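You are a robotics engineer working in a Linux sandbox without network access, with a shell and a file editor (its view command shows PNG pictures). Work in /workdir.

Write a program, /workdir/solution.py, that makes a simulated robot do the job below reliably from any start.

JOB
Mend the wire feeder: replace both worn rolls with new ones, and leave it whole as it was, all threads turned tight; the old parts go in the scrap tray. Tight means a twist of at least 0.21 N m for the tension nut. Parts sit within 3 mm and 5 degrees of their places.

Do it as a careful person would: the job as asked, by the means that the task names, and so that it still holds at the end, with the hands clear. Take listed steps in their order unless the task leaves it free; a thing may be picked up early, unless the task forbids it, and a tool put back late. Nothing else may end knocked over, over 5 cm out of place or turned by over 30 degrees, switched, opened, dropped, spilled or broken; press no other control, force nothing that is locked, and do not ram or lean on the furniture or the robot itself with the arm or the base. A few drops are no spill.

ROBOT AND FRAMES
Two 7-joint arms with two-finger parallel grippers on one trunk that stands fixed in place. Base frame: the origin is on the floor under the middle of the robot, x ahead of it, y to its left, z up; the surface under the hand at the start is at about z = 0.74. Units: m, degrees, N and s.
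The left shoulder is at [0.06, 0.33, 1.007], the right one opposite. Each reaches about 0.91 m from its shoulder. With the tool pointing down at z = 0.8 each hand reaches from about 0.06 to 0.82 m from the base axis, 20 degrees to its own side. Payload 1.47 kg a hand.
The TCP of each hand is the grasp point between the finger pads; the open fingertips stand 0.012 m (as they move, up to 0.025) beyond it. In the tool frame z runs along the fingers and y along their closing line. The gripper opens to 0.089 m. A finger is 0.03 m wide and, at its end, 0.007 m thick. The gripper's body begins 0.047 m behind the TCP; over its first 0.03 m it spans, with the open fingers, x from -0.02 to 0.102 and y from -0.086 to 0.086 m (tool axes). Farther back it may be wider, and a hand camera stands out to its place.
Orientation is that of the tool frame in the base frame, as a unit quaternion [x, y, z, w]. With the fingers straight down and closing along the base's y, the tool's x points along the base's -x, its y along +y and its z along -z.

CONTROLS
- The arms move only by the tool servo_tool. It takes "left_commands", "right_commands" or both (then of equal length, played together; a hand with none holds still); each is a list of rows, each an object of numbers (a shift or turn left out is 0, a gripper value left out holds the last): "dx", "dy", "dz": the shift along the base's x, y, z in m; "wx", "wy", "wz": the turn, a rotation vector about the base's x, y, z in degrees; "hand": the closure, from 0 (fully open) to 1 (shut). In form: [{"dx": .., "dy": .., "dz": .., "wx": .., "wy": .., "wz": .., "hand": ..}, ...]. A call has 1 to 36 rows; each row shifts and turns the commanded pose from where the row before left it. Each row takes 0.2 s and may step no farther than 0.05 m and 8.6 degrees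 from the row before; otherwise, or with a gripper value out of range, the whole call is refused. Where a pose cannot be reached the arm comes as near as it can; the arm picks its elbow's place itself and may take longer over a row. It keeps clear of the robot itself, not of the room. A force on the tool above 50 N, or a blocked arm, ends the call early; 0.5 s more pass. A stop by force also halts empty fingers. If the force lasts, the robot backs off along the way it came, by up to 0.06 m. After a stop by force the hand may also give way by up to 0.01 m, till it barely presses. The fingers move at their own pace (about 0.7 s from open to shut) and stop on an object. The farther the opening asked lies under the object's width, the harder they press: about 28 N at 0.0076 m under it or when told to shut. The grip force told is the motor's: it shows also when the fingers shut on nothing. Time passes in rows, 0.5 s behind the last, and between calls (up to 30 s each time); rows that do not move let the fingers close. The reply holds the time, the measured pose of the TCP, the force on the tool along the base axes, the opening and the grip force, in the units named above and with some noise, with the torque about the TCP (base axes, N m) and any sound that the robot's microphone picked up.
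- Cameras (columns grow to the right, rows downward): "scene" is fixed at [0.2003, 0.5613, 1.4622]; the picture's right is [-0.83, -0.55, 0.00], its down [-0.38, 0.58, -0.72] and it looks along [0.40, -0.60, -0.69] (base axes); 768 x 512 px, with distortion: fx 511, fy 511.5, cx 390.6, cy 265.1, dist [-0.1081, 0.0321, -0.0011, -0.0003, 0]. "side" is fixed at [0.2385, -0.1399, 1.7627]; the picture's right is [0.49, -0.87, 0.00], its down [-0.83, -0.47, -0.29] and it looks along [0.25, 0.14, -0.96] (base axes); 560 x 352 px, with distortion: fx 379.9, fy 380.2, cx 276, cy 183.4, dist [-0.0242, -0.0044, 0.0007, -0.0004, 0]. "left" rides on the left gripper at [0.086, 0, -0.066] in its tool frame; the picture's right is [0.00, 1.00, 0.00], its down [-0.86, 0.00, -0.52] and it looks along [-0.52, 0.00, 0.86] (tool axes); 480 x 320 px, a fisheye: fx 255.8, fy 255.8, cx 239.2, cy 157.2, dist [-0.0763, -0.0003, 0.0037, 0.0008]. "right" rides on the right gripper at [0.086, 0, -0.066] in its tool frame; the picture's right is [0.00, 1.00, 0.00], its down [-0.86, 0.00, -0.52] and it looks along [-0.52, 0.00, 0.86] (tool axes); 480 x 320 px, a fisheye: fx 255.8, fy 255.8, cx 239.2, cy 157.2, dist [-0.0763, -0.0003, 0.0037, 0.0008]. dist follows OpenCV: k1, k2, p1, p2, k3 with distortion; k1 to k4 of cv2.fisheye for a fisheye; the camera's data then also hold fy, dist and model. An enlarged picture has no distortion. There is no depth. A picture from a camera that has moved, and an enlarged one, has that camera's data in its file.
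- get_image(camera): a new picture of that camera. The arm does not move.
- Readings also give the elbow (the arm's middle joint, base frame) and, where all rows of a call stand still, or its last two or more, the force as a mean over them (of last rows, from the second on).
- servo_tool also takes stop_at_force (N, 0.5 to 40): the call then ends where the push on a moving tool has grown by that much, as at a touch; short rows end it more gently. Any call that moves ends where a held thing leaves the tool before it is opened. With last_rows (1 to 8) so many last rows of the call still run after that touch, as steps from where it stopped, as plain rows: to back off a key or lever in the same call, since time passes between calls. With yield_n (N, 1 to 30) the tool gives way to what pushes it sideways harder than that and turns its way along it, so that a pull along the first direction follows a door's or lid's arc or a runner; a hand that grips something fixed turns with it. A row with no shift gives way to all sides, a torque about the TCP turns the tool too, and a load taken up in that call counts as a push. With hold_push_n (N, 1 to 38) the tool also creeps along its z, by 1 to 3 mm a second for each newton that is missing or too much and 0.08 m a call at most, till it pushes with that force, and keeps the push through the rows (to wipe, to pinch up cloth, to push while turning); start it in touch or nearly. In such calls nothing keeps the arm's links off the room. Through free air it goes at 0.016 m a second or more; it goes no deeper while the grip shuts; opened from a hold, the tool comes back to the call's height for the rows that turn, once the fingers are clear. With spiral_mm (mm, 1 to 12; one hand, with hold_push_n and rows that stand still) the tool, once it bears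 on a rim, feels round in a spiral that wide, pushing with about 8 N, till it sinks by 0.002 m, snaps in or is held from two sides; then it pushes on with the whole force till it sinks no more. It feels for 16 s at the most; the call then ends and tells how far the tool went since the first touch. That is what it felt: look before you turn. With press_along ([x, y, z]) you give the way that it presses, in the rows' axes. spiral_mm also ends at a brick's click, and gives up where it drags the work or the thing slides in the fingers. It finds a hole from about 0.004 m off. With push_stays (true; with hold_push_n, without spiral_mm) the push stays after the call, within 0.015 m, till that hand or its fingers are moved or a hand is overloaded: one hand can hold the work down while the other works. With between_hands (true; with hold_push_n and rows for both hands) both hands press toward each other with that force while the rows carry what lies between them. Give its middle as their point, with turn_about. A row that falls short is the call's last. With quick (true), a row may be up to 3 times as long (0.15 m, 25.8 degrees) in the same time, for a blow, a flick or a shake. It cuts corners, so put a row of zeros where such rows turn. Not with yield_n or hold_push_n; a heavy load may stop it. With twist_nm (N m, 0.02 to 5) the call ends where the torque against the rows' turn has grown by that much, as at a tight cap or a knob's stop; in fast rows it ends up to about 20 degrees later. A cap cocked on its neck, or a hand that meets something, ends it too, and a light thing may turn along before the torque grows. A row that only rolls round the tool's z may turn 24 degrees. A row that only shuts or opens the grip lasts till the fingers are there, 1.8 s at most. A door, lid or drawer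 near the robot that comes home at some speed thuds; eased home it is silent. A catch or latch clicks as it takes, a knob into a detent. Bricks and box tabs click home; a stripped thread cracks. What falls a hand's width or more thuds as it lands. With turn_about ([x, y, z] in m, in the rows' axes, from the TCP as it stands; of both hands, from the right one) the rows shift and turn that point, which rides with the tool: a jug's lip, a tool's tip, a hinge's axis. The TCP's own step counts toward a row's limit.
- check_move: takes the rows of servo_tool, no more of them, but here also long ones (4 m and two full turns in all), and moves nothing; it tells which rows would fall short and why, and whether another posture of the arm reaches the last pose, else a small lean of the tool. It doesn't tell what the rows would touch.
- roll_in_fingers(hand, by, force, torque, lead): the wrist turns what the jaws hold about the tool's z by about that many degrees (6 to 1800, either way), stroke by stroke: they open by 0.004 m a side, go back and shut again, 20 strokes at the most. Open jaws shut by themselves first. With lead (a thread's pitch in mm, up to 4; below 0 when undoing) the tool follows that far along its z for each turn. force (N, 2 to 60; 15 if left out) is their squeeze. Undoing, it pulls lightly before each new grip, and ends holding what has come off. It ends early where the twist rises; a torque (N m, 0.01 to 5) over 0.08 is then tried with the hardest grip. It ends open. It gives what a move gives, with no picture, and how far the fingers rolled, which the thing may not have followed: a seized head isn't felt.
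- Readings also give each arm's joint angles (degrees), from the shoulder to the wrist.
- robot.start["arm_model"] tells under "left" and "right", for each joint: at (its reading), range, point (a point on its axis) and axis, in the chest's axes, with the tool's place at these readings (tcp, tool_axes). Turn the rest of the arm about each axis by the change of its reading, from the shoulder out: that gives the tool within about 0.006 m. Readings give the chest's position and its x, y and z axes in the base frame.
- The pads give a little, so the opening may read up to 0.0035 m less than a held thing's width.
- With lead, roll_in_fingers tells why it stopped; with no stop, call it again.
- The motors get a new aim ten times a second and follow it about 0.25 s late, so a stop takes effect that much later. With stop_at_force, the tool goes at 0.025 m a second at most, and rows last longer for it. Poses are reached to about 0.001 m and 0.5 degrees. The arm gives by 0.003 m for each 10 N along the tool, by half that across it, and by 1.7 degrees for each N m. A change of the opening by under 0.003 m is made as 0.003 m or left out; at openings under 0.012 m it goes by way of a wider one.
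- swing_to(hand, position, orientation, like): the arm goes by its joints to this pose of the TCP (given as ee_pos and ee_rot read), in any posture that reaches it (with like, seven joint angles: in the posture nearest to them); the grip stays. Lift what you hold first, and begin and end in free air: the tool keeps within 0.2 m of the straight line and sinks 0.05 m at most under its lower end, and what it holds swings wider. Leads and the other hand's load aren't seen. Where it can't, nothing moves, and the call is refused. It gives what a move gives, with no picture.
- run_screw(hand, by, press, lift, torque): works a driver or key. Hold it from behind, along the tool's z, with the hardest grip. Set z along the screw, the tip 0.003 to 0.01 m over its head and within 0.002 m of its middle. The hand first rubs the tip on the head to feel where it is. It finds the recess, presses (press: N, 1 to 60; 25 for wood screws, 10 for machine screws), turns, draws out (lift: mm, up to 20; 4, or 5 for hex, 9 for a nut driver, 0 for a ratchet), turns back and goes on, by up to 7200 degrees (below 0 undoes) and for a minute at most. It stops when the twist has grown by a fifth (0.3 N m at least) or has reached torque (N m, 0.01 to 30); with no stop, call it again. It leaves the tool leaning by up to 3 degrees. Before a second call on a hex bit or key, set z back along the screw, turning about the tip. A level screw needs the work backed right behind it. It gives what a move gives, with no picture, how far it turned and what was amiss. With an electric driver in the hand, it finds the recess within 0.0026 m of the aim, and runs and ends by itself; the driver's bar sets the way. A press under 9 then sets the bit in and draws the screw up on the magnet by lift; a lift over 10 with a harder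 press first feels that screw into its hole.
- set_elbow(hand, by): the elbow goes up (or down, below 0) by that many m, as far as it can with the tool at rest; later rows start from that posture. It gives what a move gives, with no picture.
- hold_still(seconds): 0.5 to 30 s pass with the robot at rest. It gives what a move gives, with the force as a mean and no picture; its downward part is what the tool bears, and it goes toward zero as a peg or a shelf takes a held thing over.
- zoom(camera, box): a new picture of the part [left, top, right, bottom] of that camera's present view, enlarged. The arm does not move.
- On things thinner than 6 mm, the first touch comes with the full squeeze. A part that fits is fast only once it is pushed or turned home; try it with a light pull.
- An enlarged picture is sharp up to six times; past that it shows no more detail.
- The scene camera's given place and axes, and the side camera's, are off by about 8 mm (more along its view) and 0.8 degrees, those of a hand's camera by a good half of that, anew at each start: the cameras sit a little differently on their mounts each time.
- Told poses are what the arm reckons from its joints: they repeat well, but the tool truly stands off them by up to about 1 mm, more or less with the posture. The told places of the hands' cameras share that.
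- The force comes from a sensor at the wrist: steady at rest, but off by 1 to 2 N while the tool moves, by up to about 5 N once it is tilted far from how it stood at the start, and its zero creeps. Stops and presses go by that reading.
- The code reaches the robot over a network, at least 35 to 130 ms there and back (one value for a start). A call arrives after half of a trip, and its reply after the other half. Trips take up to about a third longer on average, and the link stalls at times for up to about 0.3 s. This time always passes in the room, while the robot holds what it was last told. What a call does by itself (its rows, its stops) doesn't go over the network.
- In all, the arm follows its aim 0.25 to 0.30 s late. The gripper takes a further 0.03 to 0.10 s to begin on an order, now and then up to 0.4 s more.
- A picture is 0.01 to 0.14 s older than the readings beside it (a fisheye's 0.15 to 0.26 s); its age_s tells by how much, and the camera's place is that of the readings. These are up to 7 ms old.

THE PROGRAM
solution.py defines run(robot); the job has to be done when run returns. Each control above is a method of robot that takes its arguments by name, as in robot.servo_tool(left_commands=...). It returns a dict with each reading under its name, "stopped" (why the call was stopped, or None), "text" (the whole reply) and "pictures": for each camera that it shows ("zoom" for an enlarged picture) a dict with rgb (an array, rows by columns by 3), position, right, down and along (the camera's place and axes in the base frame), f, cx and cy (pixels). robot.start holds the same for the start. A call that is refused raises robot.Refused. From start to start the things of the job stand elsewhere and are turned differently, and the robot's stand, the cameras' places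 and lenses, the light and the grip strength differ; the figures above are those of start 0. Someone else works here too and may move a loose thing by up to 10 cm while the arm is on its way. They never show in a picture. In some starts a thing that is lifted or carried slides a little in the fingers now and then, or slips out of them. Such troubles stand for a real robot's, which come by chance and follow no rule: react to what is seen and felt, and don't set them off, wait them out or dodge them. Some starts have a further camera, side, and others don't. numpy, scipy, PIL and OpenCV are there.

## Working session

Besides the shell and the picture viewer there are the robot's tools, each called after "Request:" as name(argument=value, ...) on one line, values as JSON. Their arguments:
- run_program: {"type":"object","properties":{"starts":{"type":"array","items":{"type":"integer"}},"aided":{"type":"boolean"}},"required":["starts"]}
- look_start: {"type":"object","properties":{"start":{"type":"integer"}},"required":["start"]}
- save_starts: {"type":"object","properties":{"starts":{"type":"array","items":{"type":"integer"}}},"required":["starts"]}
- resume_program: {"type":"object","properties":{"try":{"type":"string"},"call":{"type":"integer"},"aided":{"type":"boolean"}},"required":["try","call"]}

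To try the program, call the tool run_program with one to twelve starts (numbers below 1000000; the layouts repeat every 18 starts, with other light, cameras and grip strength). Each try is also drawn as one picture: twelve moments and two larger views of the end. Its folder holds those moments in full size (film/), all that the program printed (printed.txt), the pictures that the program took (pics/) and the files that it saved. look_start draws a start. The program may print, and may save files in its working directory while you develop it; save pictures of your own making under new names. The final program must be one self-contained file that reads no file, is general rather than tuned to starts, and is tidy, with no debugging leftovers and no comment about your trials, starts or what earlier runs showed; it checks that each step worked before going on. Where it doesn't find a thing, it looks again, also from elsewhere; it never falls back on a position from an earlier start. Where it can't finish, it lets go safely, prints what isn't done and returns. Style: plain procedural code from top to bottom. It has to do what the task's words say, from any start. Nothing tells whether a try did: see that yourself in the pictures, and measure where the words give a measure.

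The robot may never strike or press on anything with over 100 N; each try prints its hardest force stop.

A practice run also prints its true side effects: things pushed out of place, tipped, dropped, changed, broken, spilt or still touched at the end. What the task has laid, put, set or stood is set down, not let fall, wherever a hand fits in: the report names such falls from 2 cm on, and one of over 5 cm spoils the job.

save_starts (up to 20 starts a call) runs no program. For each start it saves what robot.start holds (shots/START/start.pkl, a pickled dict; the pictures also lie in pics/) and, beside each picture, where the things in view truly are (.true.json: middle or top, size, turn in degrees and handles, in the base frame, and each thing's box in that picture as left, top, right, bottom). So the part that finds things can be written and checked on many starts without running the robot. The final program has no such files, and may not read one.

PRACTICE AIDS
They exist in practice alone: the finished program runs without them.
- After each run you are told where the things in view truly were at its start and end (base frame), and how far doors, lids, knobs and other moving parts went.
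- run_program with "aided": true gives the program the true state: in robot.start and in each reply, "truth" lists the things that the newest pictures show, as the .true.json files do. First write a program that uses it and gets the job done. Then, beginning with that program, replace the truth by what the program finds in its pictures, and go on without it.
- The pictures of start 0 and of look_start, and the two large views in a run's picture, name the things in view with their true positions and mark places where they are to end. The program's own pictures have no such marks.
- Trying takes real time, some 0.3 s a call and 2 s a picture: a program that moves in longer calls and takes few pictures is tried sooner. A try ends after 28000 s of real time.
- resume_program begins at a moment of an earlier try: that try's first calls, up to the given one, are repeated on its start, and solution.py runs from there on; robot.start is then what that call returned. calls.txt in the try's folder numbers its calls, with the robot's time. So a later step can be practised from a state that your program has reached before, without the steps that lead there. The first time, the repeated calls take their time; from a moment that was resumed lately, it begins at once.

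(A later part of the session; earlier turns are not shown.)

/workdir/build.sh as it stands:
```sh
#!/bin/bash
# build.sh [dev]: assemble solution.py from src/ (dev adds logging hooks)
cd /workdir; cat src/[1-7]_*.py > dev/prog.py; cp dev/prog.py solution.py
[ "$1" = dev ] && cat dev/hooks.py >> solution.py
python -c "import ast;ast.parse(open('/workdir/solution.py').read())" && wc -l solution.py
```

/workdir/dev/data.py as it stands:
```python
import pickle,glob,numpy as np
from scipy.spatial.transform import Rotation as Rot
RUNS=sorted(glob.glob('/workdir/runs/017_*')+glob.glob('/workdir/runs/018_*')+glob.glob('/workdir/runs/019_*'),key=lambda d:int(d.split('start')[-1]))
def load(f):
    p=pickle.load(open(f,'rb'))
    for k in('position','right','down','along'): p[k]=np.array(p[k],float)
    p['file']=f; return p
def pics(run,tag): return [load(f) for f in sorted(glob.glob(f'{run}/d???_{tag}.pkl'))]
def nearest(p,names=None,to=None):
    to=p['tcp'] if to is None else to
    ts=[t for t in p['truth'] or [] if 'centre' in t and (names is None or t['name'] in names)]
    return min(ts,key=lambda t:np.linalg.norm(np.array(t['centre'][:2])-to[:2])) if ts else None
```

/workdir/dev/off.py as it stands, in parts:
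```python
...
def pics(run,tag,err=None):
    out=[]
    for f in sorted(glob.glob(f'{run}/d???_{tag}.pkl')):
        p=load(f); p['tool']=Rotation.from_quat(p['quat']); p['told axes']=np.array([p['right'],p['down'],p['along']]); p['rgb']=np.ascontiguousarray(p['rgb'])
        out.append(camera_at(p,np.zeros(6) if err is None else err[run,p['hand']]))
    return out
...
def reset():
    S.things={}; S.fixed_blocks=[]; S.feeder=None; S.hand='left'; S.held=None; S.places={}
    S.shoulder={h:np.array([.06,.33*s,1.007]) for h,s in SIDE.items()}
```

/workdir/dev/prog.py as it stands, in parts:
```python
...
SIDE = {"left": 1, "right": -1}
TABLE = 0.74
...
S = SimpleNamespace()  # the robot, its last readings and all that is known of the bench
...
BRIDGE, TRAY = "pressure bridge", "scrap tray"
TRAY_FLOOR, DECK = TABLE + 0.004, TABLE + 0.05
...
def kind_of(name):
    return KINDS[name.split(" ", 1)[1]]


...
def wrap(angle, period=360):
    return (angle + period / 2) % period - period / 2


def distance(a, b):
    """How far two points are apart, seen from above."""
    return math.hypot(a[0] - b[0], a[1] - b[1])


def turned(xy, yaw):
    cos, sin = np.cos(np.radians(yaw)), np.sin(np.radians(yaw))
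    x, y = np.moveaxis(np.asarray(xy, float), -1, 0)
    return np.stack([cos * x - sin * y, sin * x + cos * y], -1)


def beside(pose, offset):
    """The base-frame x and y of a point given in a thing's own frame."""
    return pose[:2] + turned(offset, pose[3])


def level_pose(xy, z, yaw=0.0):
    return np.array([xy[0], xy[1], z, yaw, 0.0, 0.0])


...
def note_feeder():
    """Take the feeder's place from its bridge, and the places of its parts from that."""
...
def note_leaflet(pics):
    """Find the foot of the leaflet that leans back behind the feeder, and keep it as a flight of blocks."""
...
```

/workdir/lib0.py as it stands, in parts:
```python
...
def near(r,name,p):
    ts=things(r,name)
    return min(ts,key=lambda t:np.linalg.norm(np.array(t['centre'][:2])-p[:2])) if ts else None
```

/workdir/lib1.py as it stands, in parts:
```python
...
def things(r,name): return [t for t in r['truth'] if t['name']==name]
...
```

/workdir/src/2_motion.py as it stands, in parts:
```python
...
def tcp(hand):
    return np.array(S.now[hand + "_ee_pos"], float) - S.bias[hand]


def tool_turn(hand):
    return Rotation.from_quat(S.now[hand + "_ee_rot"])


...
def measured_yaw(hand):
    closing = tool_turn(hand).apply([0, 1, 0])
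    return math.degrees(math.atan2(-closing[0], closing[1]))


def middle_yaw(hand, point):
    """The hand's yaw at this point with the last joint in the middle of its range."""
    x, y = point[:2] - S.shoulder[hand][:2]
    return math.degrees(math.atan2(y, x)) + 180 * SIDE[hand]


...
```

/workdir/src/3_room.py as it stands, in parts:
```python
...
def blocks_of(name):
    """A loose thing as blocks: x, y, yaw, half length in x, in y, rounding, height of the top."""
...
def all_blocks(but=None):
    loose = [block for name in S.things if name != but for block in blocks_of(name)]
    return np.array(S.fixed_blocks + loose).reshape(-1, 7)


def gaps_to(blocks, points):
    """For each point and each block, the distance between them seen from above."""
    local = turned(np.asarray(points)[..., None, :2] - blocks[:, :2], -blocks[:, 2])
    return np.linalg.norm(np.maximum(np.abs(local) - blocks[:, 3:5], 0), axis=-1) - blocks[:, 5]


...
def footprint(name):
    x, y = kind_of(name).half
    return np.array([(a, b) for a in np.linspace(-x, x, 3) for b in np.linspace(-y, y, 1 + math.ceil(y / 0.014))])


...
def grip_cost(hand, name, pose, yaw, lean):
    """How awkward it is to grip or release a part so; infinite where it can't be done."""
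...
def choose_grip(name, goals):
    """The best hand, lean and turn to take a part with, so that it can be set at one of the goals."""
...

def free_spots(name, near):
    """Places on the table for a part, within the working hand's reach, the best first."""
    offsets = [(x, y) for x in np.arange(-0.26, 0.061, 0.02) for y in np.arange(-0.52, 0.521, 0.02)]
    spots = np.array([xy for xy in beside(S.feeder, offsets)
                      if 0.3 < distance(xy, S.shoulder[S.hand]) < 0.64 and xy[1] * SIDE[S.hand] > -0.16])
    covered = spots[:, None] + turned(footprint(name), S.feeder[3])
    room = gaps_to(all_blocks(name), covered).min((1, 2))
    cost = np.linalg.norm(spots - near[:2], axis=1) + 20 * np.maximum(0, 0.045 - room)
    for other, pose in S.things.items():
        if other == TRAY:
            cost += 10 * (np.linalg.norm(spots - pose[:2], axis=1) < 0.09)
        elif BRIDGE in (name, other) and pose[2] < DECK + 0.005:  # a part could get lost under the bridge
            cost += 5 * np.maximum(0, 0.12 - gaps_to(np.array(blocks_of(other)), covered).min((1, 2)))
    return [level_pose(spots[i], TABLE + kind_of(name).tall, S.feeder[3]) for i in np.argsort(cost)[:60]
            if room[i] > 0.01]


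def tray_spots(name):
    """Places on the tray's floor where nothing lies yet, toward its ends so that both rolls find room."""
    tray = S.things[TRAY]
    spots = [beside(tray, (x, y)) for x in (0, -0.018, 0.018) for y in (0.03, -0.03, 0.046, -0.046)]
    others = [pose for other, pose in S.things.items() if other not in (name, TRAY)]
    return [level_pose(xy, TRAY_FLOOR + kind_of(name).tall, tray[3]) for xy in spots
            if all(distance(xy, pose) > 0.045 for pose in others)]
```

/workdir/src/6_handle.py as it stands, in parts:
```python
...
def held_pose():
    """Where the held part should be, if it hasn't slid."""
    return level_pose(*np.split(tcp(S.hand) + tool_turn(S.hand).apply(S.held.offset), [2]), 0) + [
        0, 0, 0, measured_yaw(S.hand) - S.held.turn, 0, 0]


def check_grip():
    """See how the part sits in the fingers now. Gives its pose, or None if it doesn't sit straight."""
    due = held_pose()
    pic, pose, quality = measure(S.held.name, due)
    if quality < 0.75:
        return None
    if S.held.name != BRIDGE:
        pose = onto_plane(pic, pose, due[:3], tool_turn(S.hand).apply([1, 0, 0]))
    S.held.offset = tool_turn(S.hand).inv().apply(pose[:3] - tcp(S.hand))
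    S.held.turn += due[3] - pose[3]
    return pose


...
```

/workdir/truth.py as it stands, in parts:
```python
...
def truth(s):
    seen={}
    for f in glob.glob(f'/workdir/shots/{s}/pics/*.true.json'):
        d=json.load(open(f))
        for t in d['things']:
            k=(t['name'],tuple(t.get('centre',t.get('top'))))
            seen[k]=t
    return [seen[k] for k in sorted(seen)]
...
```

```bash
cd /workdir && cat src/7_job.py dev/hooks.py
```

```text
# ---------------------------------------------------------------- the steps of the job

def put_aside(name):
    """Take a part off the feeder and set it on the table."""
    if S.things[name][2] > TRAY_FLOOR + kind_of(name).tall + 0.003:
        start = S.things[name]
        fetch(name, [])
        set_down(free_spots(name, start))


def take_off_nut(name):
    """Unscrew a nut in half turns till it stands free on its post, and put it aside."""
    seat = KINDS["nut"].seat
    if name not in S.places or distance(S.things[name], S.places[name]) < 0.004:
        point = reach_for_nut(name, -90)
        top = S.things[name][2]
        for stroke in range(max(0, round((seat + THREAD - top) / (PITCH / 2))) + 3):
            lift = min(PITCH / 2, max(0, seat + THREAD + 0.0005 - top))
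            point, top = point + lift * UP, top + lift
            jaws(0)
            roll(180, point, 9 if stroke else 22)
            jaws(0.04)
            roll(-180, point)
        S.things[name] = level_pose(S.places[name], seat + THREAD)
    put_aside(name)


def in_tray(name):
    tray, pose = S.things[TRAY], S.things[name]
    inside = np.abs(turned(pose[:2] - tray[:2], -tray[3])) < np.array(KINDS["tray"].half) - 0.015
    return inside.all() and pose[2] < tray[2]


def find_tray():
    """Look where the tray stands now; what lies in it is taken to have gone along."""
    before, inside = S.things[TRAY], [name for name in S.things if not is_large(name) and in_tray(name)]
    if not examine(TRAY, before, pic=look_down_on(before, 15 * SIDE[S.hand])) and not search(TRAY):
        raise GiveUp("the scrap tray can't be found")
    tray = S.things[TRAY]
    tray[3] = before[3] + wrap(tray[3] - before[3], 180)
    for name in inside:
        S.things[name][:2] = beside(tray, turned(S.things[name][:2] - before[:2], -before[3]))


def scrap(name):
    """Take a worn roll off its shaft and set it into the tray."""
    if not in_tray(name):
        fetch(name, tray_spots(name))
        find_tray()
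        set_down(tray_spots(name))
        find_tray()
    if not examine(name, S.things[name], 0.004) or not in_tray(name):
        raise Mishap(f"the {name} doesn't show in the tray")


def fit_roll(name):
    """Put a new roll on the shaft where the worn one sat, its hex turned as that one's was."""
    S.places[name] = S.places[name.replace("new", "worn")]
    slide_on(name, 0)
    let_go(S.places[name])
    confirm(name)


def fit_cap(name):
    """Put a cap on its shaft and push till it snaps home."""
    slide_on(name, 0.002)
    for _ in range(12):
        if "snap" in S.now["text"] or force(S.hand)[2] > 24:
            break
        rise(-0.001)
    snapped = "snap" in S.now["text"]
    move(tcp(S.hand))
    let_go(S.places[name])
    if not snapped:
        jaws(0)
        move([*S.places[name][:2], S.places[name][2] + 0.015], step=0.002, stop_at=25)
        rise(0.035)
        jaws(0.03)
    confirm(name)


def fit_bridge(name):
    slide_on(name, 0)
    let_go(S.places[name])
    confirm(name)


def start_nut(name):
    """Set a nut on the plain tip of its post."""
    slide_on(name, THREAD)
    let_go(S.places[name] + [0, 0, THREAD, 0, 0, 0])
    confirm(name, THREAD)


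def tighten(name):
    """Run a nut down in half turns, then turn on in small steps till the twist is enough."""
    seat = KINDS["nut"].seat
    point = reach_for_nut(name, 90)
    top = S.things[name][2]
    for _ in range(20):
        drop = min(PITCH / 2, max(0, top - seat))
        point, top = point - drop * UP, top - drop
        jaws(0)
        if not roll(-180, point, 9 if top > seat + 0.002 else 22, twist_nm=0.15):
            break
        jaws(0.04)
        roll(180, point)
    twists = [0, 0]
    while min(twists[-2:]) < TIGHT and len(twists) < 27:
        roll(-2, S.aim[S.hand].point, 1)
        twists.append(S.now[S.hand + "_torque"][2])
    jaws(0.04)
    rise(0.03)
    if min(twists[-2:]) < TIGHT:
        raise Mishap(f"the {name} doesn't tighten")
    confirm(name)


def recover(name):
    """After a mishap: set down what is held, or lift the hand and find the part again."""
    if S.held:
        rise(kind_of(S.held.name).lead + 0.012, step=0.004, stop_at=18)
        set_down(free_spots(S.held.name, tcp(S.hand)))
        return
    if S.hand and tcp(S.hand)[2] < 0.9:
        rise(0.04, step=0.005, stop_at=15)
    if name and not search(name):
        raise GiveUp(f"the {name} can't be found")


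def persist(step, name=None):
    """Do a step, trying again after each mishap."""
    for attempt in range(6):
        try:
            if attempt:
                recover(name)
            return step(name) if name else step()
        except Mishap as mishap:
            print(f"Trying again: {mishap}.")
    raise GiveUp("the step failed again and again")


def leave_safely():
    """Set down whatever is held and take the hand away."""
    for action in (lambda: S.held and recover(None), park):
        try:
            action()
        except (Mishap, GiveUp) as trouble:
            print(f"While letting go: {trouble}.")


def both(step, words, kind):
    return [(step, f"{side} {kind}", words.format(f"{side} {kind}")) for side in SIDE]


STEPS = [
    (find_feeder, None, "find the feeder"),
    (survey, None, "find the tray and the new rolls"),
    *both(take_off_nut, "take the {} off", "nut"),
    (put_aside, BRIDGE, "lift the bridge off"),
    *both(put_aside, "pull the {} off", "cap"),
    *both(scrap, "put the {} in the scrap tray", "worn roll"),
    *both(fit_roll, "fit the {}", "new roll"),
    *both(fit_cap, "push the {} home", "cap"),
    (fit_bridge, BRIDGE, "put the bridge back"),
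    *[step for pair in zip(both(start_nut, "put the {} back", "nut"), both(tighten, "tighten the {}", "nut")) for step in pair],
]


def run(robot):
    start = robot.start
    S.robot, S.now, S.steady, S.hand, S.held = robot, start, False, None, None
    S.feeder, S.fixed_blocks, S.things, S.places = None, [], {}, {}
    S.shoulder, S.bias, S.camera_error, S.aim = {}, {}, {}, {}
    for hand in SIDE:
        S.shoulder[hand] = np.add(start["chest position"], start["arm_model"][hand]["point"][0])
        S.bias[hand], S.camera_error[hand] = np.zeros(3), np.zeros(6)
        middle = middle_yaw(hand, tcp(hand))
        S.aim[hand] = SimpleNamespace(point=tcp(hand), yaw=middle + wrap(measured_yaw(hand) - middle),
                                      lean=0.0, opening=0.089)
    S.hand = "right"
    for number, (step, name, words) in enumerate(STEPS):
        try:
            persist(step, name)
        except GiveUp as reason:
            leave_safely()
            print(f"Stopped: {reason}. Not done: " + "; ".join(rest[2] for rest in STEPS[number:]) + ".")
            return
    leave_safely()
    print("Both rolls are replaced, the feeder is whole and its nuts are tight.")


# ======== development hooks (not in the final program)
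import pickle as _pk, time as _time
_LOG = open("log.txt", "w")
_N = [0]
def _log(*a):
    _LOG.write("%.0f " % S.now["time"] + " ".join(np.array2string(np.asarray(x), precision=4, suppress_small=True, max_line_width=200) if isinstance(x, (np.ndarray, np.floating)) else str(x) for x in a) + "\n"); _LOG.flush()
def _wrap(name, show=lambda *a, **k: (), after=lambda r, *a, **k: ()):
    f = globals()[name]
    def g(*a, **k):
        if show: _log(">", name, *show(*a, **k))
        try: r = f(*a, **k)
        except Mishap as e:
            _log("!", name, e); raise
        if after: _log("<", name, *after(r, *a, **k))
        return r
    globals()[name] = g
_measure = measure
def measure(name, guess, spread=0.003, pic=None):
    pic, pose, q = _measure(name, guess, spread, pic)
    _N[0] += 1
    if pic is not None:
        im = np.uint8(255 * (pic["rgb"] / 255) ** 0.75)
        for u in visible_edges(pic, kind_of(name).edges, pose)[1]: cv2.circle(im, (round(u[0] * 8), round(u[1] * 8)), 7, (0, 255, 0) if q >= 1 else (255, 0, 255), -1, cv2.LINE_AA, 3)
        cv2.imwrite("m%03d.jpg" % _N[0], im[..., ::-1])
        _pk.dump(dict(pic=pic, name=name, guess=guess, spread=spread, pose=pose, q=q, held=S.held and S.held.name, hand=S.hand), open("m%03d.pkl" % _N[0], "wb"))
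    _log("  m%03d" % _N[0], name, "q%.2f" % q, pose, "d", np.round((pose - guess) * [1e3, 1e3, 1e3, 1, 1, 1], 1))
    return pic, pose, q
_call = call
_CALLS = [0]
def call(control, **k):
    _CALLS[0] += 1
    if control == "swing_to" and abs(S.now[S.hand + "_joint angles"][2]) > 20: _log("  drift", S.now[S.hand + "_joint angles"], tcp(S.hand))
    try: r = _call(control, **k)
    except S.robot.Refused as e:
        _log("  refused", control, str(e)[:150], k.get("position")); raise
    heard = [l for l in r["text"].split("\n") if "heard" in l]
    if r.get("stopped") or heard: _log("  call", _CALLS[0], (r.get("stopped") or "")[:60], heard, tcp(S.hand), force(S.hand))
    return r
_wrap("persist", lambda step, name=None: ("=====", step.__name__, name, "call", _CALLS[0]), None)
_wrap("take", lambda *a: a, lambda r, *a: (r, S.held and S.held.offset, gap(S.hand)))
_wrap("search", lambda *a: a, lambda r, n: (r, S.things.get(n)))
_wrap("calibrate", None, lambda r, n: (S.hand, r, S.camera_error[S.hand]))
_wrap("check_grip", None, lambda r: (S.held.offset, round(S.held.turn, 2), gap(S.hand)))
_wrap("let_go", lambda p: (S.held.name, p, "tcp", tcp(S.hand), "held at", held_pose()), None)
_wrap("slide_on", None, lambda r, n, rest: (n, held_pose() - S.places[n]))
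_wrap("note_leaflet", None, lambda r, p: (np.array(S.fixed_blocks[len(FEEDER_BLOCKS):][:1]),))
_wrap("recover", lambda *a: a, None)
_roll = roll
def roll(by, to, rows=9, **k):
    r = _roll(by, to, rows, **k)
    if rows == 1 or not r: _log("  roll", by, S.now[S.hand + "_torque"][2], tcp(S.hand))
    return r
_run = run
def run(robot):
    t0 = _time.process_time()
    try: _run(robot)
    finally:
        _log("END cpu %.0f" % (_time.process_time() - t0), "calls", _CALLS[0], "bias", S.bias)
        _pk.dump({k: v for k, v in vars(S).items() if k not in ("robot", "now")}, open("state.pkl", "wb"))
```

```bash
cd /workdir && cat runs/020_start0/log.txt; cat runs/020_start1/log.txt | head -80
```

```text
0 > persist ===== find_feeder None call 0
3   drift [23.8, -52.8, -39.4, 136.7, -30.6, 89.2, -72.1] [ 0.2993 -0.4998  1.0304]
8   m001 pressure bridge q1.39 [ 0.5802 -0.054   0.8336 -0.6199  0.7177 -0.9563] d [ 1.2  1.  -1.4 -0.6  0.7 -1. ]
8   m002 pressure bridge q0.86 [   0.5801   -0.054     0.8337 -180.5946    0.7664   -1.2547] d [ 1.1  1.  -1.3 -0.6  0.8 -1.3]
8   m003 pressure bridge q0.00 [ 0.5408 -0.0351  0.8322 -0.5225  0.4564  0.7694] d [-2.2  1.9 -2.8 -3.5  0.5  0.8]
8   m004 pressure bridge q0.00 [   0.5411   -0.0362    0.8312 -180.5481    0.4851   -0.2219] d [-1.9  0.8 -3.8 -3.5  0.5 -0.2]
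8   m005 pressure bridge q0.00 [ 0.4649  0.0541  0.8354  0.6784 -0.1257  0.145 ] d [-0.1 -1.9  0.4  0.7 -0.1  0.1]
8   m006 pressure bridge q0.00 [   0.4688    0.0533    0.8361 -179.9196   -0.1049   -0.0759] d [ 3.8 -2.7  1.1  0.1 -0.1 -0.1]
8   m007 pressure bridge q1.39 [ 0.5802 -0.054   0.8336 -0.6199  0.7177 -0.9563] d [ 1.2  1.  -1.4 -0.6  0.7 -1. ]
12   m008 left nut q1.61 [0.5601 0.0393 0.8496 0.     0.     0.    ] d [ 3.4  0.8 -3.4  0.   0.   0. ]
15   m009 left nut q1.78 [0.5594 0.0397 0.8524 0.     0.     0.    ] d [-0.7  0.3 -0.6  0.   0.   0. ]
19   m010 left nut q1.67 [0.5598 0.0402 0.8529 0.     0.     0.    ] d [-0.  -0.  -0.1  0.   0.   0. ]
23   m011 left nut q1.62 [0.5598 0.0402 0.8536 0.     0.     0.    ] d [-0.   0.   0.6  0.   0.   0. ]
31   m012 left nut q2.12 [0.5588 0.0461 0.8537 0.     0.     0.    ] d [-1.8  5.7  0.7  0.   0.   0. ]
34   m013 left nut q1.96 [0.5568 0.0423 0.8533 0.     0.     0.    ] d [ 0.4 -0.3  0.3  0.   0.   0. ]
39   m014 left nut q1.96 [0.5568 0.0426 0.8534 0.     0.     0.    ] d [ 0.2 -0.1  0.4  0.   0.   0. ]
43   m015 left nut q2.01 [0.5569 0.0428 0.8532 0.     0.     0.    ] d [0.3 0.2 0.2 0.  0.  0. ]
43 < calibrate left [0.5566 0.0427 0.853 ] [ 0.0034  0.0025 -0.0038 -0.0563 -0.1114 -0.7803]
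48   drift [11.5, -46.2, -33.5, 137.5, -23.2, 84.0, -80.4] [0.2995 0.501  1.0295]
54   drift [21.7, 32.8, 21.0, 79.7, -12.1, 69.7, -132.8] [0.5559 0.0423 0.9324]
57   m016 left nut q1.56 [0.5566 0.0428 0.8487 0.     0.     0.    ] d [ 0.   0.1 -4.2  0.   0.   0. ]
61   m017 left nut q1.83 [0.5569 0.0428 0.852  0.     0.     0.    ] d [ 0.2 -0.  -1.   0.   0.   0. ]
64   m018 left nut q1.65 [0.5564 0.0426 0.8531 0.     0.     0.    ] d [-0.5 -0.2  0.1  0.   0.   0. ]
69   m019 left nut q1.54 [0.5566 0.0425 0.8532 0.     0.     0.    ] d [ 0.  -0.1  0.2  0.   0.   0. ]
77   m020 left nut q1.99 [0.5572 0.0426 0.853  0.     0.     0.    ] d [ 0.3  0.3 -0.   0.   0.   0. ]
81   m021 left nut q1.80 [0.5573 0.0424 0.8531 0.     0.     0.    ] d [0.  0.1 0.1 0.  0.  0. ]
86   m022 left nut q1.88 [0.5573 0.0422 0.8535 0.     0.     0.    ] d [ 0.  -0.   0.5  0.   0.   0. ]
91   m023 left nut q2.09 [0.5572 0.0421 0.8536 0.     0.     0.    ] d [ 0.  -0.1  0.6  0.   0.   0. ]
91 < calibrate right [0.5571 0.0422 0.853 ] [-0.0002 -0.0002 -0.0048  0.136  -0.0466 -0.0079]
97   drift [4.5, 23.4, 29.1, 95.6, -12.7, 64.0, -142.2] [ 0.5598 -0.0538  0.9298]
100   m024 pressure bridge q1.22 [ 0.5801 -0.0499  0.8356 -0.1326 -0.3292 -0.6549] d [ 0.3  3.8  0.6  0.5 -0.3 -0.7]
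100 > persist ===== survey None call 87
104   m025 scrap tray q1.80 [ 0.4993 -0.3304  0.7724 22.6312 -0.2107  0.7242] d [ 2.4 -0.8 -2.6 -1.4 -0.2  0.7]
104   m026 scrap tray q0.00 [  0.7391  -0.148    0.7747 164.5598  -0.5863  -0.6709] d [-0.8 -1.4 -0.3 -0.4 -0.6 -0.7]
104   m027 scrap tray q0.00 [ 0.3958 -0.7323  0.7698 -0.0055  1.7177  0.3483] d [ 0.9  2.4 -5.2 -0.   1.7  0.3]
104   m028 scrap tray q1.80 [ 0.4993 -0.3304  0.7724 22.6312 -0.2107  0.7242] d [ 2.4 -0.8 -2.6 -1.4 -0.2  0.7]
104   m029 left new roll q0.27 [ 0.629  -0.1552  0.7546 -3.4366  0.      0.    ] d [ 1.6  1.9  0.6 -3.4  0.   0. ]
104   m030 left new roll q1.43 [  0.434   -0.0497   0.7548 -24.0563   0.       0.    ] d [  1.6   1.    0.8 -24.1   0.    0. ]
104   m031 right new roll q0.26 [ 0.629  -0.1552  0.7547 -3.1716  0.      0.    ] d [ 1.6  1.9  0.7 -3.2  0.   0. ]
104   m032 right new roll q0.42 [ 0.8277 -0.0241  0.7545  2.868   0.      0.    ] d [ 0.8 -0.4  0.5  2.9  0.   0. ]
104   m033 right new roll q0.27 [ 0.5788  0.0397  0.7541 -0.0688  0.      0.    ] d [-0.6  0.4  0.1 -0.1  0.   0. ]
104   m034 right new roll q0.25 [ 0.5264 -0.1574  0.754   0.7803  0.      0.    ] d [2.5 5.8 0.  0.8 0.  0. ]
109   m035 right new roll q0.31 [ 0.5712 -0.1303  0.7543  1.4879  0.      0.    ] d [-0.7  1.3  0.3  1.5  0.   0. ]
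109   m036 right new roll q0.17 [ 0.6034 -0.0265  0.7538  1.3563  0.      0.    ] d [ 0.  -2.9 -0.2  1.4  0.   0. ]
109   m037 right new roll q0.25 [ 0.6062  0.0169  0.7561 -0.0813  0.      0.    ] d [ 2.8  1.5  2.1 -0.1  0.   0. ]
109   m038 right new roll q0.16 [ 0.7747 -0.459   0.753  -4.4523  0.      0.    ] d [ 1.8  2.7 -1.  -4.5  0.   0. ]
119   m039 right new roll q0.29 [ 0.6311  0.0256  0.7552 -5.8974  0.      0.    ] d [ 2.6  2.3  1.2 -5.9  0.   0. ]
119   m040 right new roll q1.43 [  0.4319   0.2686   0.7555 -15.0941   0.       0.    ] d [ -0.1   0.8   1.5 -15.1   0.    0. ]
125 < note_leaflet [[  0.8425  -0.0246 -14.1326   0.1      0.22     0.       0.76  ]]
125 > persist ===== take_off_nut left nut call 117
131   m041 left nut q1.52 [ 0.5565  0.0426  0.8535 -0.1326  0.      0.    ] d [-0.2  0.4  0.5  0.   0.   0. ]
242 > take left nut left 0 90
247   m042 left nut q2.22 [0.557  0.0432 0.8609 0.     0.     0.    ] d [0.1 0.5 0.4 0.  0.  0. ]
251   m043 left nut q2.12 [0.557  0.0432 0.861  0.     0.     0.    ] d [-0.1  0.   0.1  0.   0.   0. ]
260 < take True [ 0.0005 -0.      0.0099] 0.0282
271 END cpu 6 calls 206 bias {'left': array([0., 0., 0.]), 'right': array([ 0.00052307, -0.00043786,  0.        ])}
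0 > persist ===== find_feeder None call 0
3   drift [11.1, -45.7, -33.2, 137.2, -22.8, 84.2, -80.8] [ 0.2995 -0.5005  1.0303]
8   drift [54.0, 24.6, -30.9, 69.1, 12.4, 89.5, -154.7] [0.5495 0.02   1.0808]
11   m001 pressure bridge q1.26 [ 0.6768  0.0437  0.8349 -0.2922  0.0518 -1.172 ] d [-1.2 -0.3 -0.1 -0.3  0.1 -1.2]
11   m002 pressure bridge q0.82 [   0.6767    0.0437    0.8348 -180.426     0.0504   -1.3964] d [-1.3 -0.3 -0.2 -0.4  0.1 -1.4]
11   m003 pressure bridge q0.00 [ 0.6137  0.037   0.8354 -0.1323 -0.0417  0.4899] d [ 7.7 -4.   0.4 -3.1 -0.   0.5]
11   m004 pressure bridge q0.00 [   0.6072    0.0351    0.8297 -180.4167   -0.3297    0.4486] d [ 1.2 -5.9 -5.3 -3.4 -0.3  0.4]
11   m005 pressure bridge q0.00 [  0.6467   0.0446   0.8328 179.1579   0.0363   0.0198] d [ 1.7  0.6 -2.2  2.2  0.   0. ]
11   m006 pressure bridge q0.00 [ 0.6394  0.0435  0.8276 -0.3107  0.0178  0.5339] d [-5.6 -0.5 -7.4  2.7  0.   0.5]
11   m007 pressure bridge q1.26 [ 0.6768  0.0437  0.8349 -0.2922  0.0518 -1.172 ] d [-1.2 -0.3 -0.1 -0.3  0.1 -1.2]
15   m008 left nut q1.80 [ 0.6546 -0.0472  0.853   0.      0.      0.    ] d [2.4 1.  0.  0.  0.  0. ]
18   m009 left nut q1.86 [ 0.6545 -0.0471  0.853   0.      0.      0.    ] d [-0.2  0.1  0.   0.   0.   0. ]
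22   m010 left nut q2.12 [ 0.6546 -0.047   0.8534  0.      0.      0.    ] d [-0.  -0.   0.4  0.   0.   0. ]
26   m011 left nut q1.67 [ 0.6543 -0.0469  0.853   0.      0.      0.    ] d [-0.3  0.2  0.   0.   0.   0. ]
34   m012 left nut q1.99 [ 0.6618 -0.0445  0.8531  0.      0.      0.    ] d [7.8 2.  0.1 0.  0.  0. ]
37   m013 left nut q1.79 [ 0.6572 -0.0423  0.8534  0.      0.      0.    ] d [ 0.3 -0.8  0.4  0.   0.   0. ]
43   m014 left nut q1.96 [ 0.6575 -0.0418  0.8534  0.      0.      0.    ] d [ 0.4 -0.2  0.4  0.   0.   0. ]
49   m015 left nut q2.07 [ 0.6573 -0.0418  0.853   0.      0.      0.    ] d [ 0.1 -0.   0.   0.   0.   0. ]
49 < calibrate left [ 0.6572 -0.0417  0.853 ] [-0.0033  0.0038  0.0003 -0.1989 -0.0212 -0.3919]
55   drift [5.8, -43.8, -29.6, 138.1, -20.3, 82.0, -83.6] [0.3012 0.4999 1.0293]
63   m016 left nut q1.85 [ 0.657  -0.0456  0.8523  0.      0.      0.    ] d [-0.2 -3.9 -0.7  0.   0.   0. ]
66   m017 left nut q1.83 [ 0.6571 -0.0455  0.8534  0.      0.      0.    ] d [0.  0.1 0.4 0.  0.  0. ]
71   m018 left nut q1.88 [ 0.6569 -0.0452  0.8535  0.      0.      0.    ] d [-0.2  0.3  0.5  0.   0.   0. ]
76   m019 left nut q1.88 [ 0.6567 -0.0457  0.8529  0.      0.      0.    ] d [-0.1 -0.2 -0.1  0.   0.   0. ]
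84   m020 left nut q2.09 [ 0.6536 -0.0425  0.8533  0.      0.      0.    ] d [-2.9  3.5  0.3  0.   0.   0. ]
87   m021 left nut q2.01 [ 0.6566 -0.0427  0.8529  0.      0.      0.    ] d [ 0.   0.3 -0.1  0.   0.   0. ]
92   m022 left nut q1.91 [ 0.6567 -0.0429  0.8529  0.      0.      0.    ] d [ 0.  -0.  -0.1  0.   0.   0. ]
97   m023 left nut q2.04 [ 0.6568 -0.0433  0.8534  0.      0.      0.    ] d [ 0.1 -0.4  0.4  0.   0.   0. ]
97 < calibrate right [ 0.6567 -0.0429  0.853 ] [ 0.001   0.0028  0.0002 -0.0147 -0.1721  0.2448]
103   drift [20.3, 56.2, 30.1, 42.7, -24.6, 85.4, -139.5] [0.647  0.0388 0.9291]
106   m024 pressure bridge q1.22 [ 0.6811  0.0497  0.8354 -0.1702 -0.0498 -0.8563] d [ 4.4  6.   0.4  0.1 -0.  -0.9]
106 > persist ===== survey None call 86
111   m025 scrap tray q1.80 [  0.5853  -0.2162   0.7708 144.4022  -0.2983   0.6421] d [ 2.7 -1.2 -4.2  0.4 -0.3  0.6]
111   m026 scrap tray q0.00 [ 0.4727 -0.6339  0.771   0.1117  2.9525 -0.1153] d [ 1.1  1.2 -4.   0.1  3.  -0.1]
111   m027 scrap tray q0.00 [ 0.9941 -0.0874  0.7741  8.5978 -0.79   -0.0843] d [ 0.4 -4.3 -0.9  2.6 -0.8 -0.1]
111   m028 scrap tray q1.80 [  0.5853  -0.2162   0.7708 144.4022  -0.2983   0.6421] d [ 2.7 -1.2 -4.2  0.4 -0.3  0.6]
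111   m029 left new roll q0.32 [ 0.7676 -0.0243  0.7561 -7.978   0.      0.    ] d [ 1.9  1.7  2.1 -8.   0.   0. ]
111   m030 left new roll q1.43 [ 0.5197  0.0362  0.7547 18.192   0.      0.    ] d [ 1.6  0.7  0.7 18.2  0.   0. ]
111   m031 right new roll q0.31 [ 0.7674 -0.024   0.7559 -6.8472  0.      0.    ] d [ 1.7  2.1  1.9 -6.8  0.   0. ]
111   m032 right new roll q0.37 [ 0.83    0.102   0.7546 -2.3946  0.      0.    ] d [ 2.8 -5.5  0.6 -2.4  0.   0. ]
111   m033 right new roll q0.33 [ 0.5968 -0.2961  0.7545  1.3198  0.      0.    ] d [0.7 1.5 0.5 1.3 0.  0. ]
111   m034 right new roll q0.22 [ 0.6246 -0.0641  0.7542 -3.9958  0.      0.    ] d [ 1.4  0.9  0.2 -4.   0.   0. ]
116   m035 right new roll q0.29 [ 0.6775 -0.011   0.7522 -6.6137  0.      0.    ] d [-1.2 -1.4 -1.8 -6.6  0.   0. ]
116   m036 right new roll q0.28 [0.7075 0.0885 0.7504 3.3077 0.     0.    ] d [-2.6 -5.5 -3.6  3.3  0.   0. ]
116   m037 right new roll q0.26 [ 0.714   0.1375  0.7551 -0.2146  0.      0.    ] d [ 2.4  0.1  1.1 -0.2  0.   0. ]
116   m038 right new roll q0.25 [ 0.8742 -0.4371  0.7533  5.2001  0.      0.    ] d [ 2.   2.9 -0.7  5.2  0.   0. ]
126   drift [3.8, -13.0, 23.2, 110.7, 5.1, 81.5, -139.4] [0.42   0.1204 1.0808]
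129   m039 right new roll q0.32 [0.7614 0.1563 0.7542 5.5358 0.     0.    ] d [0.2 1.9 0.2 5.5 0.  0. ]
129   m040 right new roll q1.43 [ 0.6371  0.239   0.7541 -3.5908  0.      0.    ] d [ 1.9  2.1  0.1 -3.6  0.   0. ]
134 < note_leaflet [[ 1.0235  0.0681 13.8298  0.1     0.22    0.      0.76  ]]
134 > persist ===== take_off_nut left nut call 116
140   m041 left nut q1.43 [ 0.6571  0.1421  0.8534 -0.1702  0.      0.    ] d [-0.6  0.3  0.4  0.   0.   0. ]
255 > take left nut left 0 90
261   m042 left nut q2.17 [0.6576 0.1421 0.8604 0.     0.     0.    ] d [ 0.2 -0.1 -0.1  0.   0.   0. ]
265   m043 left nut q2.15 [0.6575 0.1421 0.8606 0.     0.     0.    ] d [-0.  -0.   0.2  0.   0.   0. ]
269 < take True [ 0.     -0.      0.0102] 0.0281
279 END cpu 6 calls 205 bias {'left': array([0., 0., 0.]), 'right': array([-0.00055336, -0.00114681,  0.        ])}
```

```bash
cd /workdir && cat dev/t13.py dev/off.py dev/show.py truth.py; ls runs/020_start0 | head -80; ls runs | tail
```

```text
from off import *
import math
for r in RUNS[:18]:
    ps=pics(r,'survey'); truth={(t['name'],*t['centre']):t for p in ps for t in p['truth'] if 'centre' in t}
    T=lambda n:[t for t in truth.values() if t['name']==n]
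    F=T('pressure bridge')[0]['centre']; reset(); S.things[BRIDGE]=level_pose(F,.835); note_feeder(); note_leaflet([ps[1],ps[3]])
    t=T(TRAY)[0]; S.things[TRAY]=level_pose(t['centre'],.775,t['yaw']+90)
    for s,t in zip(SIDE,T('new roll')): S.things[s+' new roll']=level_pose(t['centre'],.754,t['yaw']+90)
    S.places={k:v.copy() for k,v in S.things.items()}; S.aim={h:SimpleNamespace(lean=0) for h in SIDE}; line=r[-7:]; t0=time.time()
    def go(name,goals):
        global line
        g=choose_grip(name,goals() if goals else []); line+=' '+name.split(' ',1)[1][:4]+':'
        if g is None:
            g=choose_grip(name,[]); line+='RELAY'
            if g is None: line+='NONE'; return
            S.hand=g[0]; S.held=SimpleNamespace(name=name,turn=g[2]); S.aim[S.hand].lean=g[1]; del S.things[name]
            S.things[name]=choose_release(free_spots(name,np.array([F[0]-.16,0])))[0]; g=choose_grip(name,goals())
            if g is None: line+='NONE'; return
        line+='%s%d/%d'%(g[0][0],g[1],g[2]); S.hand=g[0]; S.held=SimpleNamespace(name=name,turn=g[2]); S.aim[S.hand].lean=g[1]; p=S.things.pop(name)
        goal,yaw=choose_release(goals() if goals else free_spots(name,p)); S.things[name]=goal.copy()
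        if name==BRIDGE and not goals: line+=str(goal[:2])+'%.2f'%min(gaps_to(np.array(blocks_of(BRIDGE)),v).min() for k,v in S.things.items() if not is_large(k) and v[2]<.78)
    for n in('left nut','right nut',BRIDGE,'left cap','right cap'): go(n,None)
    for s in SIDE: go(s+' worn roll',lambda:tray_spots(s+' worn roll'))
    for s in SIDE: go(s+' new roll',lambda:[S.places[s+' worn roll']])
    for n in('left cap','right cap',BRIDGE,'left nut','right nut'): go(n,lambda:[S.places[n]])
    print(line,round(time.time()-t0))
import sys,time; sys.path.insert(0,'/workdir/dev')
import pickle,glob,numpy as np
import prog as P
from prog import *
from data import RUNS,load,nearest
from show import sheet
np.set_printoptions(suppress=True,linewidth=200,precision=2)
def pics(run,tag,err=None):
    out=[]
    for f in sorted(glob.glob(f'{run}/d???_{tag}.pkl')):
        p=load(f); p['tool']=Rotation.from_quat(p['quat']); p['told axes']=np.array([p['right'],p['down'],p['along']]); p['rgb']=np.ascontiguousarray(p['rgb'])
        out.append(camera_at(p,np.zeros(6) if err is None else err[run,p['hand']]))
    return out
def draw(pic,edges,pose):
    im=np.uint8(255*(pic['rgb']/255)**0.7)
    for u in visible_edges(pic,edges,np.array(pose,float))[1]: cv2.circle(im,(round(u[0]*8),round(u[1]*8)),8,(0,255,0),-1,cv2.LINE_AA,3)
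    return im
def reset():
    S.things={}; S.fixed_blocks=[]; S.feeder=None; S.hand='left'; S.held=None; S.places={}
    S.shoulder={h:np.array([.06,.33*s,1.007]) for h,s in SIDE.items()}
import pickle,sys,cv2,numpy as np,glob
def load(f): return pickle.load(open(f,'rb'))
def sheet(files,out,cols=4,w=400,labels=None):
    ims=[]
    for i,f in enumerate(files):
        im=np.ascontiguousarray(load(f)['rgb'] if isinstance(f,str) else f)
        s=w/max(im.shape[:2]); im=cv2.resize(im,None,fx=s,fy=s,interpolation=cv2.INTER_AREA)
        t=labels[i] if labels else (f.split('/')[-2][4:]+' '+f.split('/')[-1][:-4] if isinstance(f,str) else '')
        cv2.putText(im,t,(3,14),0,0.45,(0,255,255),1); ims.append(im)
    H=max(i.shape[0] for i in ims); W=max(i.shape[1] for i in ims)
    rows=-(-len(ims)//cols); o=np.zeros((rows*H,cols*W,3),np.uint8)
    for k,im in enumerate(ims): o[k//cols*H:k//cols*H+im.shape[0],k%cols*W:k%cols*W+im.shape[1]]=im
    cv2.imwrite(out,o[...,::-1])
if __name__=='__main__': sheet(sys.argv[4:],sys.argv[1],int(sys.argv[2]),int(sys.argv[3]))
import json,glob
def truth(s):
    seen={}
    for f in glob.glob(f'/workdir/shots/{s}/pics/*.true.json'):
        d=json.load(open(f))
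        for t in d['things']:
            k=(t['name'],tuple(t.get('centre',t.get('top'))))
            seen[k]=t
    return [seen[k] for k in sorted(seen)]
if __name__=='__main__':
    import sys
    for s in sys.argv[1:]:
        print('START',s)
        for t in truth(s):
            if t['name'] in('scrap',): continue
            print('  ',t['name'],t.get('centre'),t.get('size'),t.get('yaw'),t.get('foot_top_z'))
calls.txt
film
film.png
log.txt
m001.jpg
m001.pkl
m002.jpg
m002.pkl
m003.jpg
m003.pkl
m004.jpg
m004.pkl
m005.jpg
m005.pkl
m006.jpg
m006.pkl
m007.jpg
m007.pkl
m008.jpg
m008.pkl
m009.jpg
m009.pkl
m010.jpg
m010.pkl
m011.jpg
m011.pkl
m012.jpg
m012.pkl
m013.jpg
m013.pkl
m014.jpg
m014.pkl
m015.jpg
m015.pkl
m016.jpg
m016.pkl
m017.jpg
m017.pkl
m018.jpg
m018.pkl
m019.jpg
m019.pkl
m020.jpg
m020.pkl
m021.jpg
m021.pkl
m022.jpg
m022.pkl
m023.jpg
m023.pkl
m024.jpg
m024.pkl
m025.jpg
m025.pkl
m026.jpg
m026.pkl
m027.jpg
m027.pkl
m028.jpg
m028.pkl
m029.jpg
m029.pkl
m030.jpg
m030.pkl
m031.jpg
m031.pkl
m032.jpg
m032.pkl
m033.jpg
m033.pkl
m034.jpg
m034.pkl
m035.jpg
m035.pkl
m036.jpg
m036.pkl
m037.jpg
m037.pkl
m038.jpg
m038.pkl
019_start14
019_start15
019_start16
019_start17
019_start20
019_start22
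019_start8
019_start9
020_start0
020_start1
```

```bash
cd /workdir && python - <<'E'
import re
p='src/6_handle.py'; s=open(p).read()
old=s[s.index('    return level_pose(*np.split('):s.index('def check_grip')]
s=s.replace(old,'''    point = tcp(S.hand) + tool_turn(S.hand).apply(S.held.offset)
    return level_pose(point, point[2], measured_yaw(S.hand) - S.held.turn)


''')
s=s.replace("S.held.turn += due[3] - pose[3]","S.held.turn += wrap(due[3] - pose[3])")
open(p,'w').write(s)
E
./build.sh dev; cd dev; cat > t14.py <<'E'
from off import *
r=RUNS[6]; print(r)
ps=pics(r,'survey'); truth={(t['name'],*t['centre']):t for p in ps for t in p['truth'] if 'centre' in t}
T=lambda n:[t for t in truth.values() if t['name']==n]
F=T('pressure bridge')[0]['centre']; reset(); S.things[BRIDGE]=level_pose(F,.835); note_feeder(); note_leaflet([ps[1],ps[3]])
t=T(TRAY)[0]; S.things[TRAY]=level_pose(t['centre'],.775,t['yaw']+90)
for s,t in zip(SIDE,T('new roll')): S.things[s+' new roll']=level_pose(t['centre'],.754,t['yaw']+90)
del S.things['left nut'],S.things['right nut']
print(S.things)
g=choose_grip(BRIDGE,[]); print(g); S.hand=g[0]
for sp in free_spots(BRIDGE,S.things[BRIDGE])[:60:6]:
    print(sp[:2],[round(grip_cost(g[0],BRIDGE,sp,g[2]+d,g[1]),2) for d in(0,15,-15,30,-30)], middle_yaw(g[0],sp))
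E
python t14.py
```

```text
1222 solution.py
/workdir/runs/018_start6
{'pressure bridge': array([0.68, 0.  , 0.83, 0.  , 0.  , 0.  ]), 'left cap': array([0.67, 0.04, 0.82, 0.  , 0.  , 0.  ]), 'left worn roll': array([0.67, 0.04, 0.81, 0.  , 0.  , 0.  ]), 'right cap': array([ 0.67, -0.04,  0.82,  0.  ,  0.  ,  0.  ]), 'right worn roll': array([ 0.67, -0.04,  0.81,  0.  ,  0.  ,  0.  ]), 'scrap tray': array([ 0.77, -0.27,  0.78, 21.  ,  0.  ,  0.  ]), 'left new roll': array([ 0.55, -0.1 ,  0.75, 84.  ,  0.  ,  0.  ]), 'right new roll': array([ 0.6 ,  0.15,  0.75, 55.  ,  0.  ,  0.  ])}
('left', 10, 0)
[0.42 0.12] [np.float64(0.79), np.float64(0.7), inf, np.float64(0.71), inf] 149.81268904501837
[0.42 0.22] [inf, np.float64(0.73), inf, np.float64(0.67), inf] 163.0535420077945
[0.42 0.3 ] [inf, np.float64(1.1), inf, np.float64(0.68), np.float64(0.88)] 175.24949351755208
[0.62 0.4 ] [inf, inf, np.float64(1.15), np.float64(1.12), np.float64(0.81)] 187.1124459718519
[0.44 0.2 ] [np.float64(1.17), np.float64(0.72), inf, np.float64(0.69), inf] 161.15998171571596
[0.46 0.36] [inf, inf, np.float64(1.15), np.float64(0.9), np.float64(0.72)] 184.2784969533351
[0.6  0.42] [inf, inf, np.float64(1.05), np.float64(1.2), np.float64(0.79)] 189.4451472146813
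[0.66 0.38] [inf, inf, np.float64(1.28), np.float64(1.07), np.float64(0.86)] 184.75575188362754
[0.66 0.44] [inf, inf, np.float64(1.07), np.float64(1.29), np.float64(0.84)] 190.371947336362
[0.46 0.34] [inf, inf, inf, np.float64(0.82), np.float64(0.76)] 181.42852635367012
```

```bash
cd /workdir && python - <<'E'
p='src/3_room.py'; s=open(p).read()
old=s[s.index('def free_spots'):s.index('def tray_spots')]
new='''def free_spots(name, near):
    """Places on the table for a part, within the working hand's reach, the best first."""
    offsets = [(x, y) for x in np.arange(-0.26, 0.061, 0.02) for y in np.arange(-0.52, 0.521, 0.02)]
    spots = np.array([xy for xy in beside(S.feeder, offsets)
                      if 0.3 < distance(xy, S.shoulder[S.hand]) < 0.64 and xy[1] * SIDE[S.hand] > -0.16])
    rated = []
    for yaw in (0, 25 * SIDE[S.hand]) if name == BRIDGE else (0,):
        covered = spots[:, None] + turned(footprint(name), S.feeder[3] + yaw)
        room = gaps_to(all_blocks(name), covered).min((1, 2))
        cost = np.linalg.norm(spots - near[:2], axis=1) + 20 * np.maximum(0, 0.045 - room)
        for other, pose in S.things.items():
            if other == TRAY:
                cost += 10 * (np.linalg.norm(spots - pose[:2], axis=1) < 0.09)
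            elif BRIDGE in (name, other) and pose[2] < DECK + 0.005:  # a part could get lost under the bridge
                cost += 5 * np.maximum(0, 0.12 - gaps_to(np.array(blocks_of(other)), covered).min((1, 2)))
        rated += [(cost[i], *spots[i], S.feeder[3] + yaw) for i in np.flatnonzero(room > 0.01)]
    return [level_pose((x, y), TABLE + kind_of(name).tall, yaw) for _, x, y, yaw in sorted(rated)[:80]]


'''
s=s.replace(old,new)
open(p,'w').write(s)
E
./build.sh dev; cd dev; time python t13.py
```

```text
1224 solution.py
_start0 nut:l0/90 nut:r0/90 brid:r0/0[0.32 0.05]0.11 cap:r0/90 cap:r0/90 worn:r0/75 worn:r0/105 new :r0/120 new :l0/0 cap:r0/75 cap:r0/60 brid:r0/0 nut:l0/45 nut:r0/75 5
_start1 nut:l0/90 nut:r0/90 brid:l10/0[0.42 0.37]0.15 cap:l0/90 cap:l-10/180 worn:r-10/240 worn:r0/105 new :l0/0 new :l0/60 cap:l0/15 cap:l0/0 brid:l10/0 nut:l0/210 nut:r0/75 5
_start2 nut:l0/90 nut:l0/270 brid:l0/0[0.33 0.19]0.13 cap:l0/90 cap:l0/90 worn:r0/255 worn:r0/105 new :l0/180 new :l0/60 cap:l0/30 cap:r0/0 brid:r0/0 nut:r0/225 nut:r0/240 5
_start3 nut:l0/90 nut:l0/90 brid:l0/0[0.32 0.12]0.11 cap:l0/90 cap:l0/90 worn:r0/255 worn:r0/105 new :l0/0 new :l0/60 cap:l0/30 cap:l0/225 brid:l0/0 nut:l0/45 nut:r0/75 5
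_start4 nut:l0/90 nut:l0/90 brid:l0/0[0.33 0.19]0.14 cap:l0/90 cap:l0/90 worn:r0/255 worn:r0/105 new :l0/0 new :l0/0 cap:l0/45 cap:l0/0 brid:l0/0 nut:l0/45 nut:l0/0 5
_start5 nut:l0/90 nut:l0/90 brid:l0/0[ 0.32 -0.16]0.10 cap:l0/90 cap:l0/90 worn:r0/255 worn:r0/105 new :l0/0 new :l0/120 cap:l0/15 cap:l0/15 brid:l0/0 nut:l0/15 nut:r0/75 5
_start6 nut:l0/270 nut:r0/90 brid:r10/0[ 0.42 -0.32]0.13 cap:l0/90 cap:r0/90 worn:r-10/240 worn:r0/105 new :l0/0 new :l-10/240 cap:l0/15 cap:r0/90 brid:r10/0 nut:l0/15 nut:r0/60 4
_start7 nut:l0/90 nut:l0/90 brid:l0/0[ 0.37 -0.15]0.12 cap:l0/90 cap:l0/90 worn:r0/255 worn:r0/105 new :l0/60 new :l0/180 cap:l0/15 cap:l0/15 brid:l0/0 nut:l0/30 nut:r0/75 5
_start8 nut:l0/270 nut:r0/90 brid:r0/0[ 0.27 -0.04]0.14 cap:r0/90 cap:r0/90 worn:r0/255 worn:r0/105 new :l0/60 new :l0/0 cap:r0/60 cap:r0/45 brid:r0/0 nut:r0/150 nut:r0/75 5
_start9 nut:l0/90 nut:l0/90 brid:l0/0[0.38 0.19]0.14 cap:l0/90 cap:l0/90 worn:r0/255 worn:r0/105 new :l0/0 new :l0/0 cap:l0/0 cap:l0/0 brid:l0/0 nut:l0/45 nut:l0/0 5
start10 nut:l0/90 nut:l0/90 brid:l0/0[ 0.32 -0.14]0.13 cap:l0/90 cap:l0/90 worn:l0/255 worn:r0/105 new :l0/300 new :l0/0 cap:l0/15 cap:l0/15 brid:l0/0 nut:l0/30 nut:l0/0 5
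start11 nut:l0/90 nut:l0/90 brid:l0/0[ 0.27 -0.15]0.12 cap:l0/90 cap:l0/90 worn:r0/255 worn:r0/105 new :l0/120 new :l0/0 cap:l0/15 cap:l0/0 brid:l0/0 nut:l0/15 nut:l0/0 5
start12 nut:l0/270 nut:r0/90 brid:r10/0[ 0.42 -0.34]0.18 cap:l0/90 cap:r0/90 worn:r-10/240 worn:r0/105 new :l0/60 new :l-10/120 cap:l0/15 cap:r0/90 brid:r10/0 nut:l0/15 nut:r0/75 4
start13 nut:l0/90 nut:l0/90 brid:l0/0[ 0.27 -0.16]0.10 cap:l0/90 cap:l0/90 worn:r0/255 worn:r0/105 new :l0/0 new :l0/0 cap:l0/0 cap:l0/0 brid:l0/0 nut:l0/15 nut:l0/0 5
start14 nut:l0/90 nut:l0/90 brid:l0/0[0.37 0.17]0.11 cap:l0/90 cap:l0/90 worn:l0/75 worn:r0/105 new :l0/300 new :l0/0 cap:l0/45 cap:l0/225 brid:l0/0 nut:l0/45 nut:r0/75 5
start15 nut:l0/270 nut:r0/90 brid:r0/0[0.33 0.06]0.14 cap:r0/90 cap:r0/90 worn:r0/255 worn:r0/105 new :l0/0 new :r0/0 cap:r0/75 cap:r0/45 brid:r0/0 nut:r0/225 nut:r0/45 5
start16 nut:l0/90 nut:r0/90 brid:r0/0[ 0.51 -0.48]0.18 cap:r0/90 cap:r0/90 worn:r0/75 worn:r0/105 new :r0/60 new :r0/240 cap:r0/345 cap:r0/75 brid:r0/0 nut:l0/45 nut:r0/60 5
start17 nut:l0/90 nut:r0/90 brid:r0/0[ 0.36 -0.45]0.20 cap:r0/90 cap:r0/90 worn:r0/75 worn:r0/105 new :l0/255 new :l0/0 cap:l0/0 cap:l0/0 brid:r0/0 nut:l0/45 nut:r0/75 5
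real	1m28.012s
user	1m27.222s
sys	0m0.318s
```

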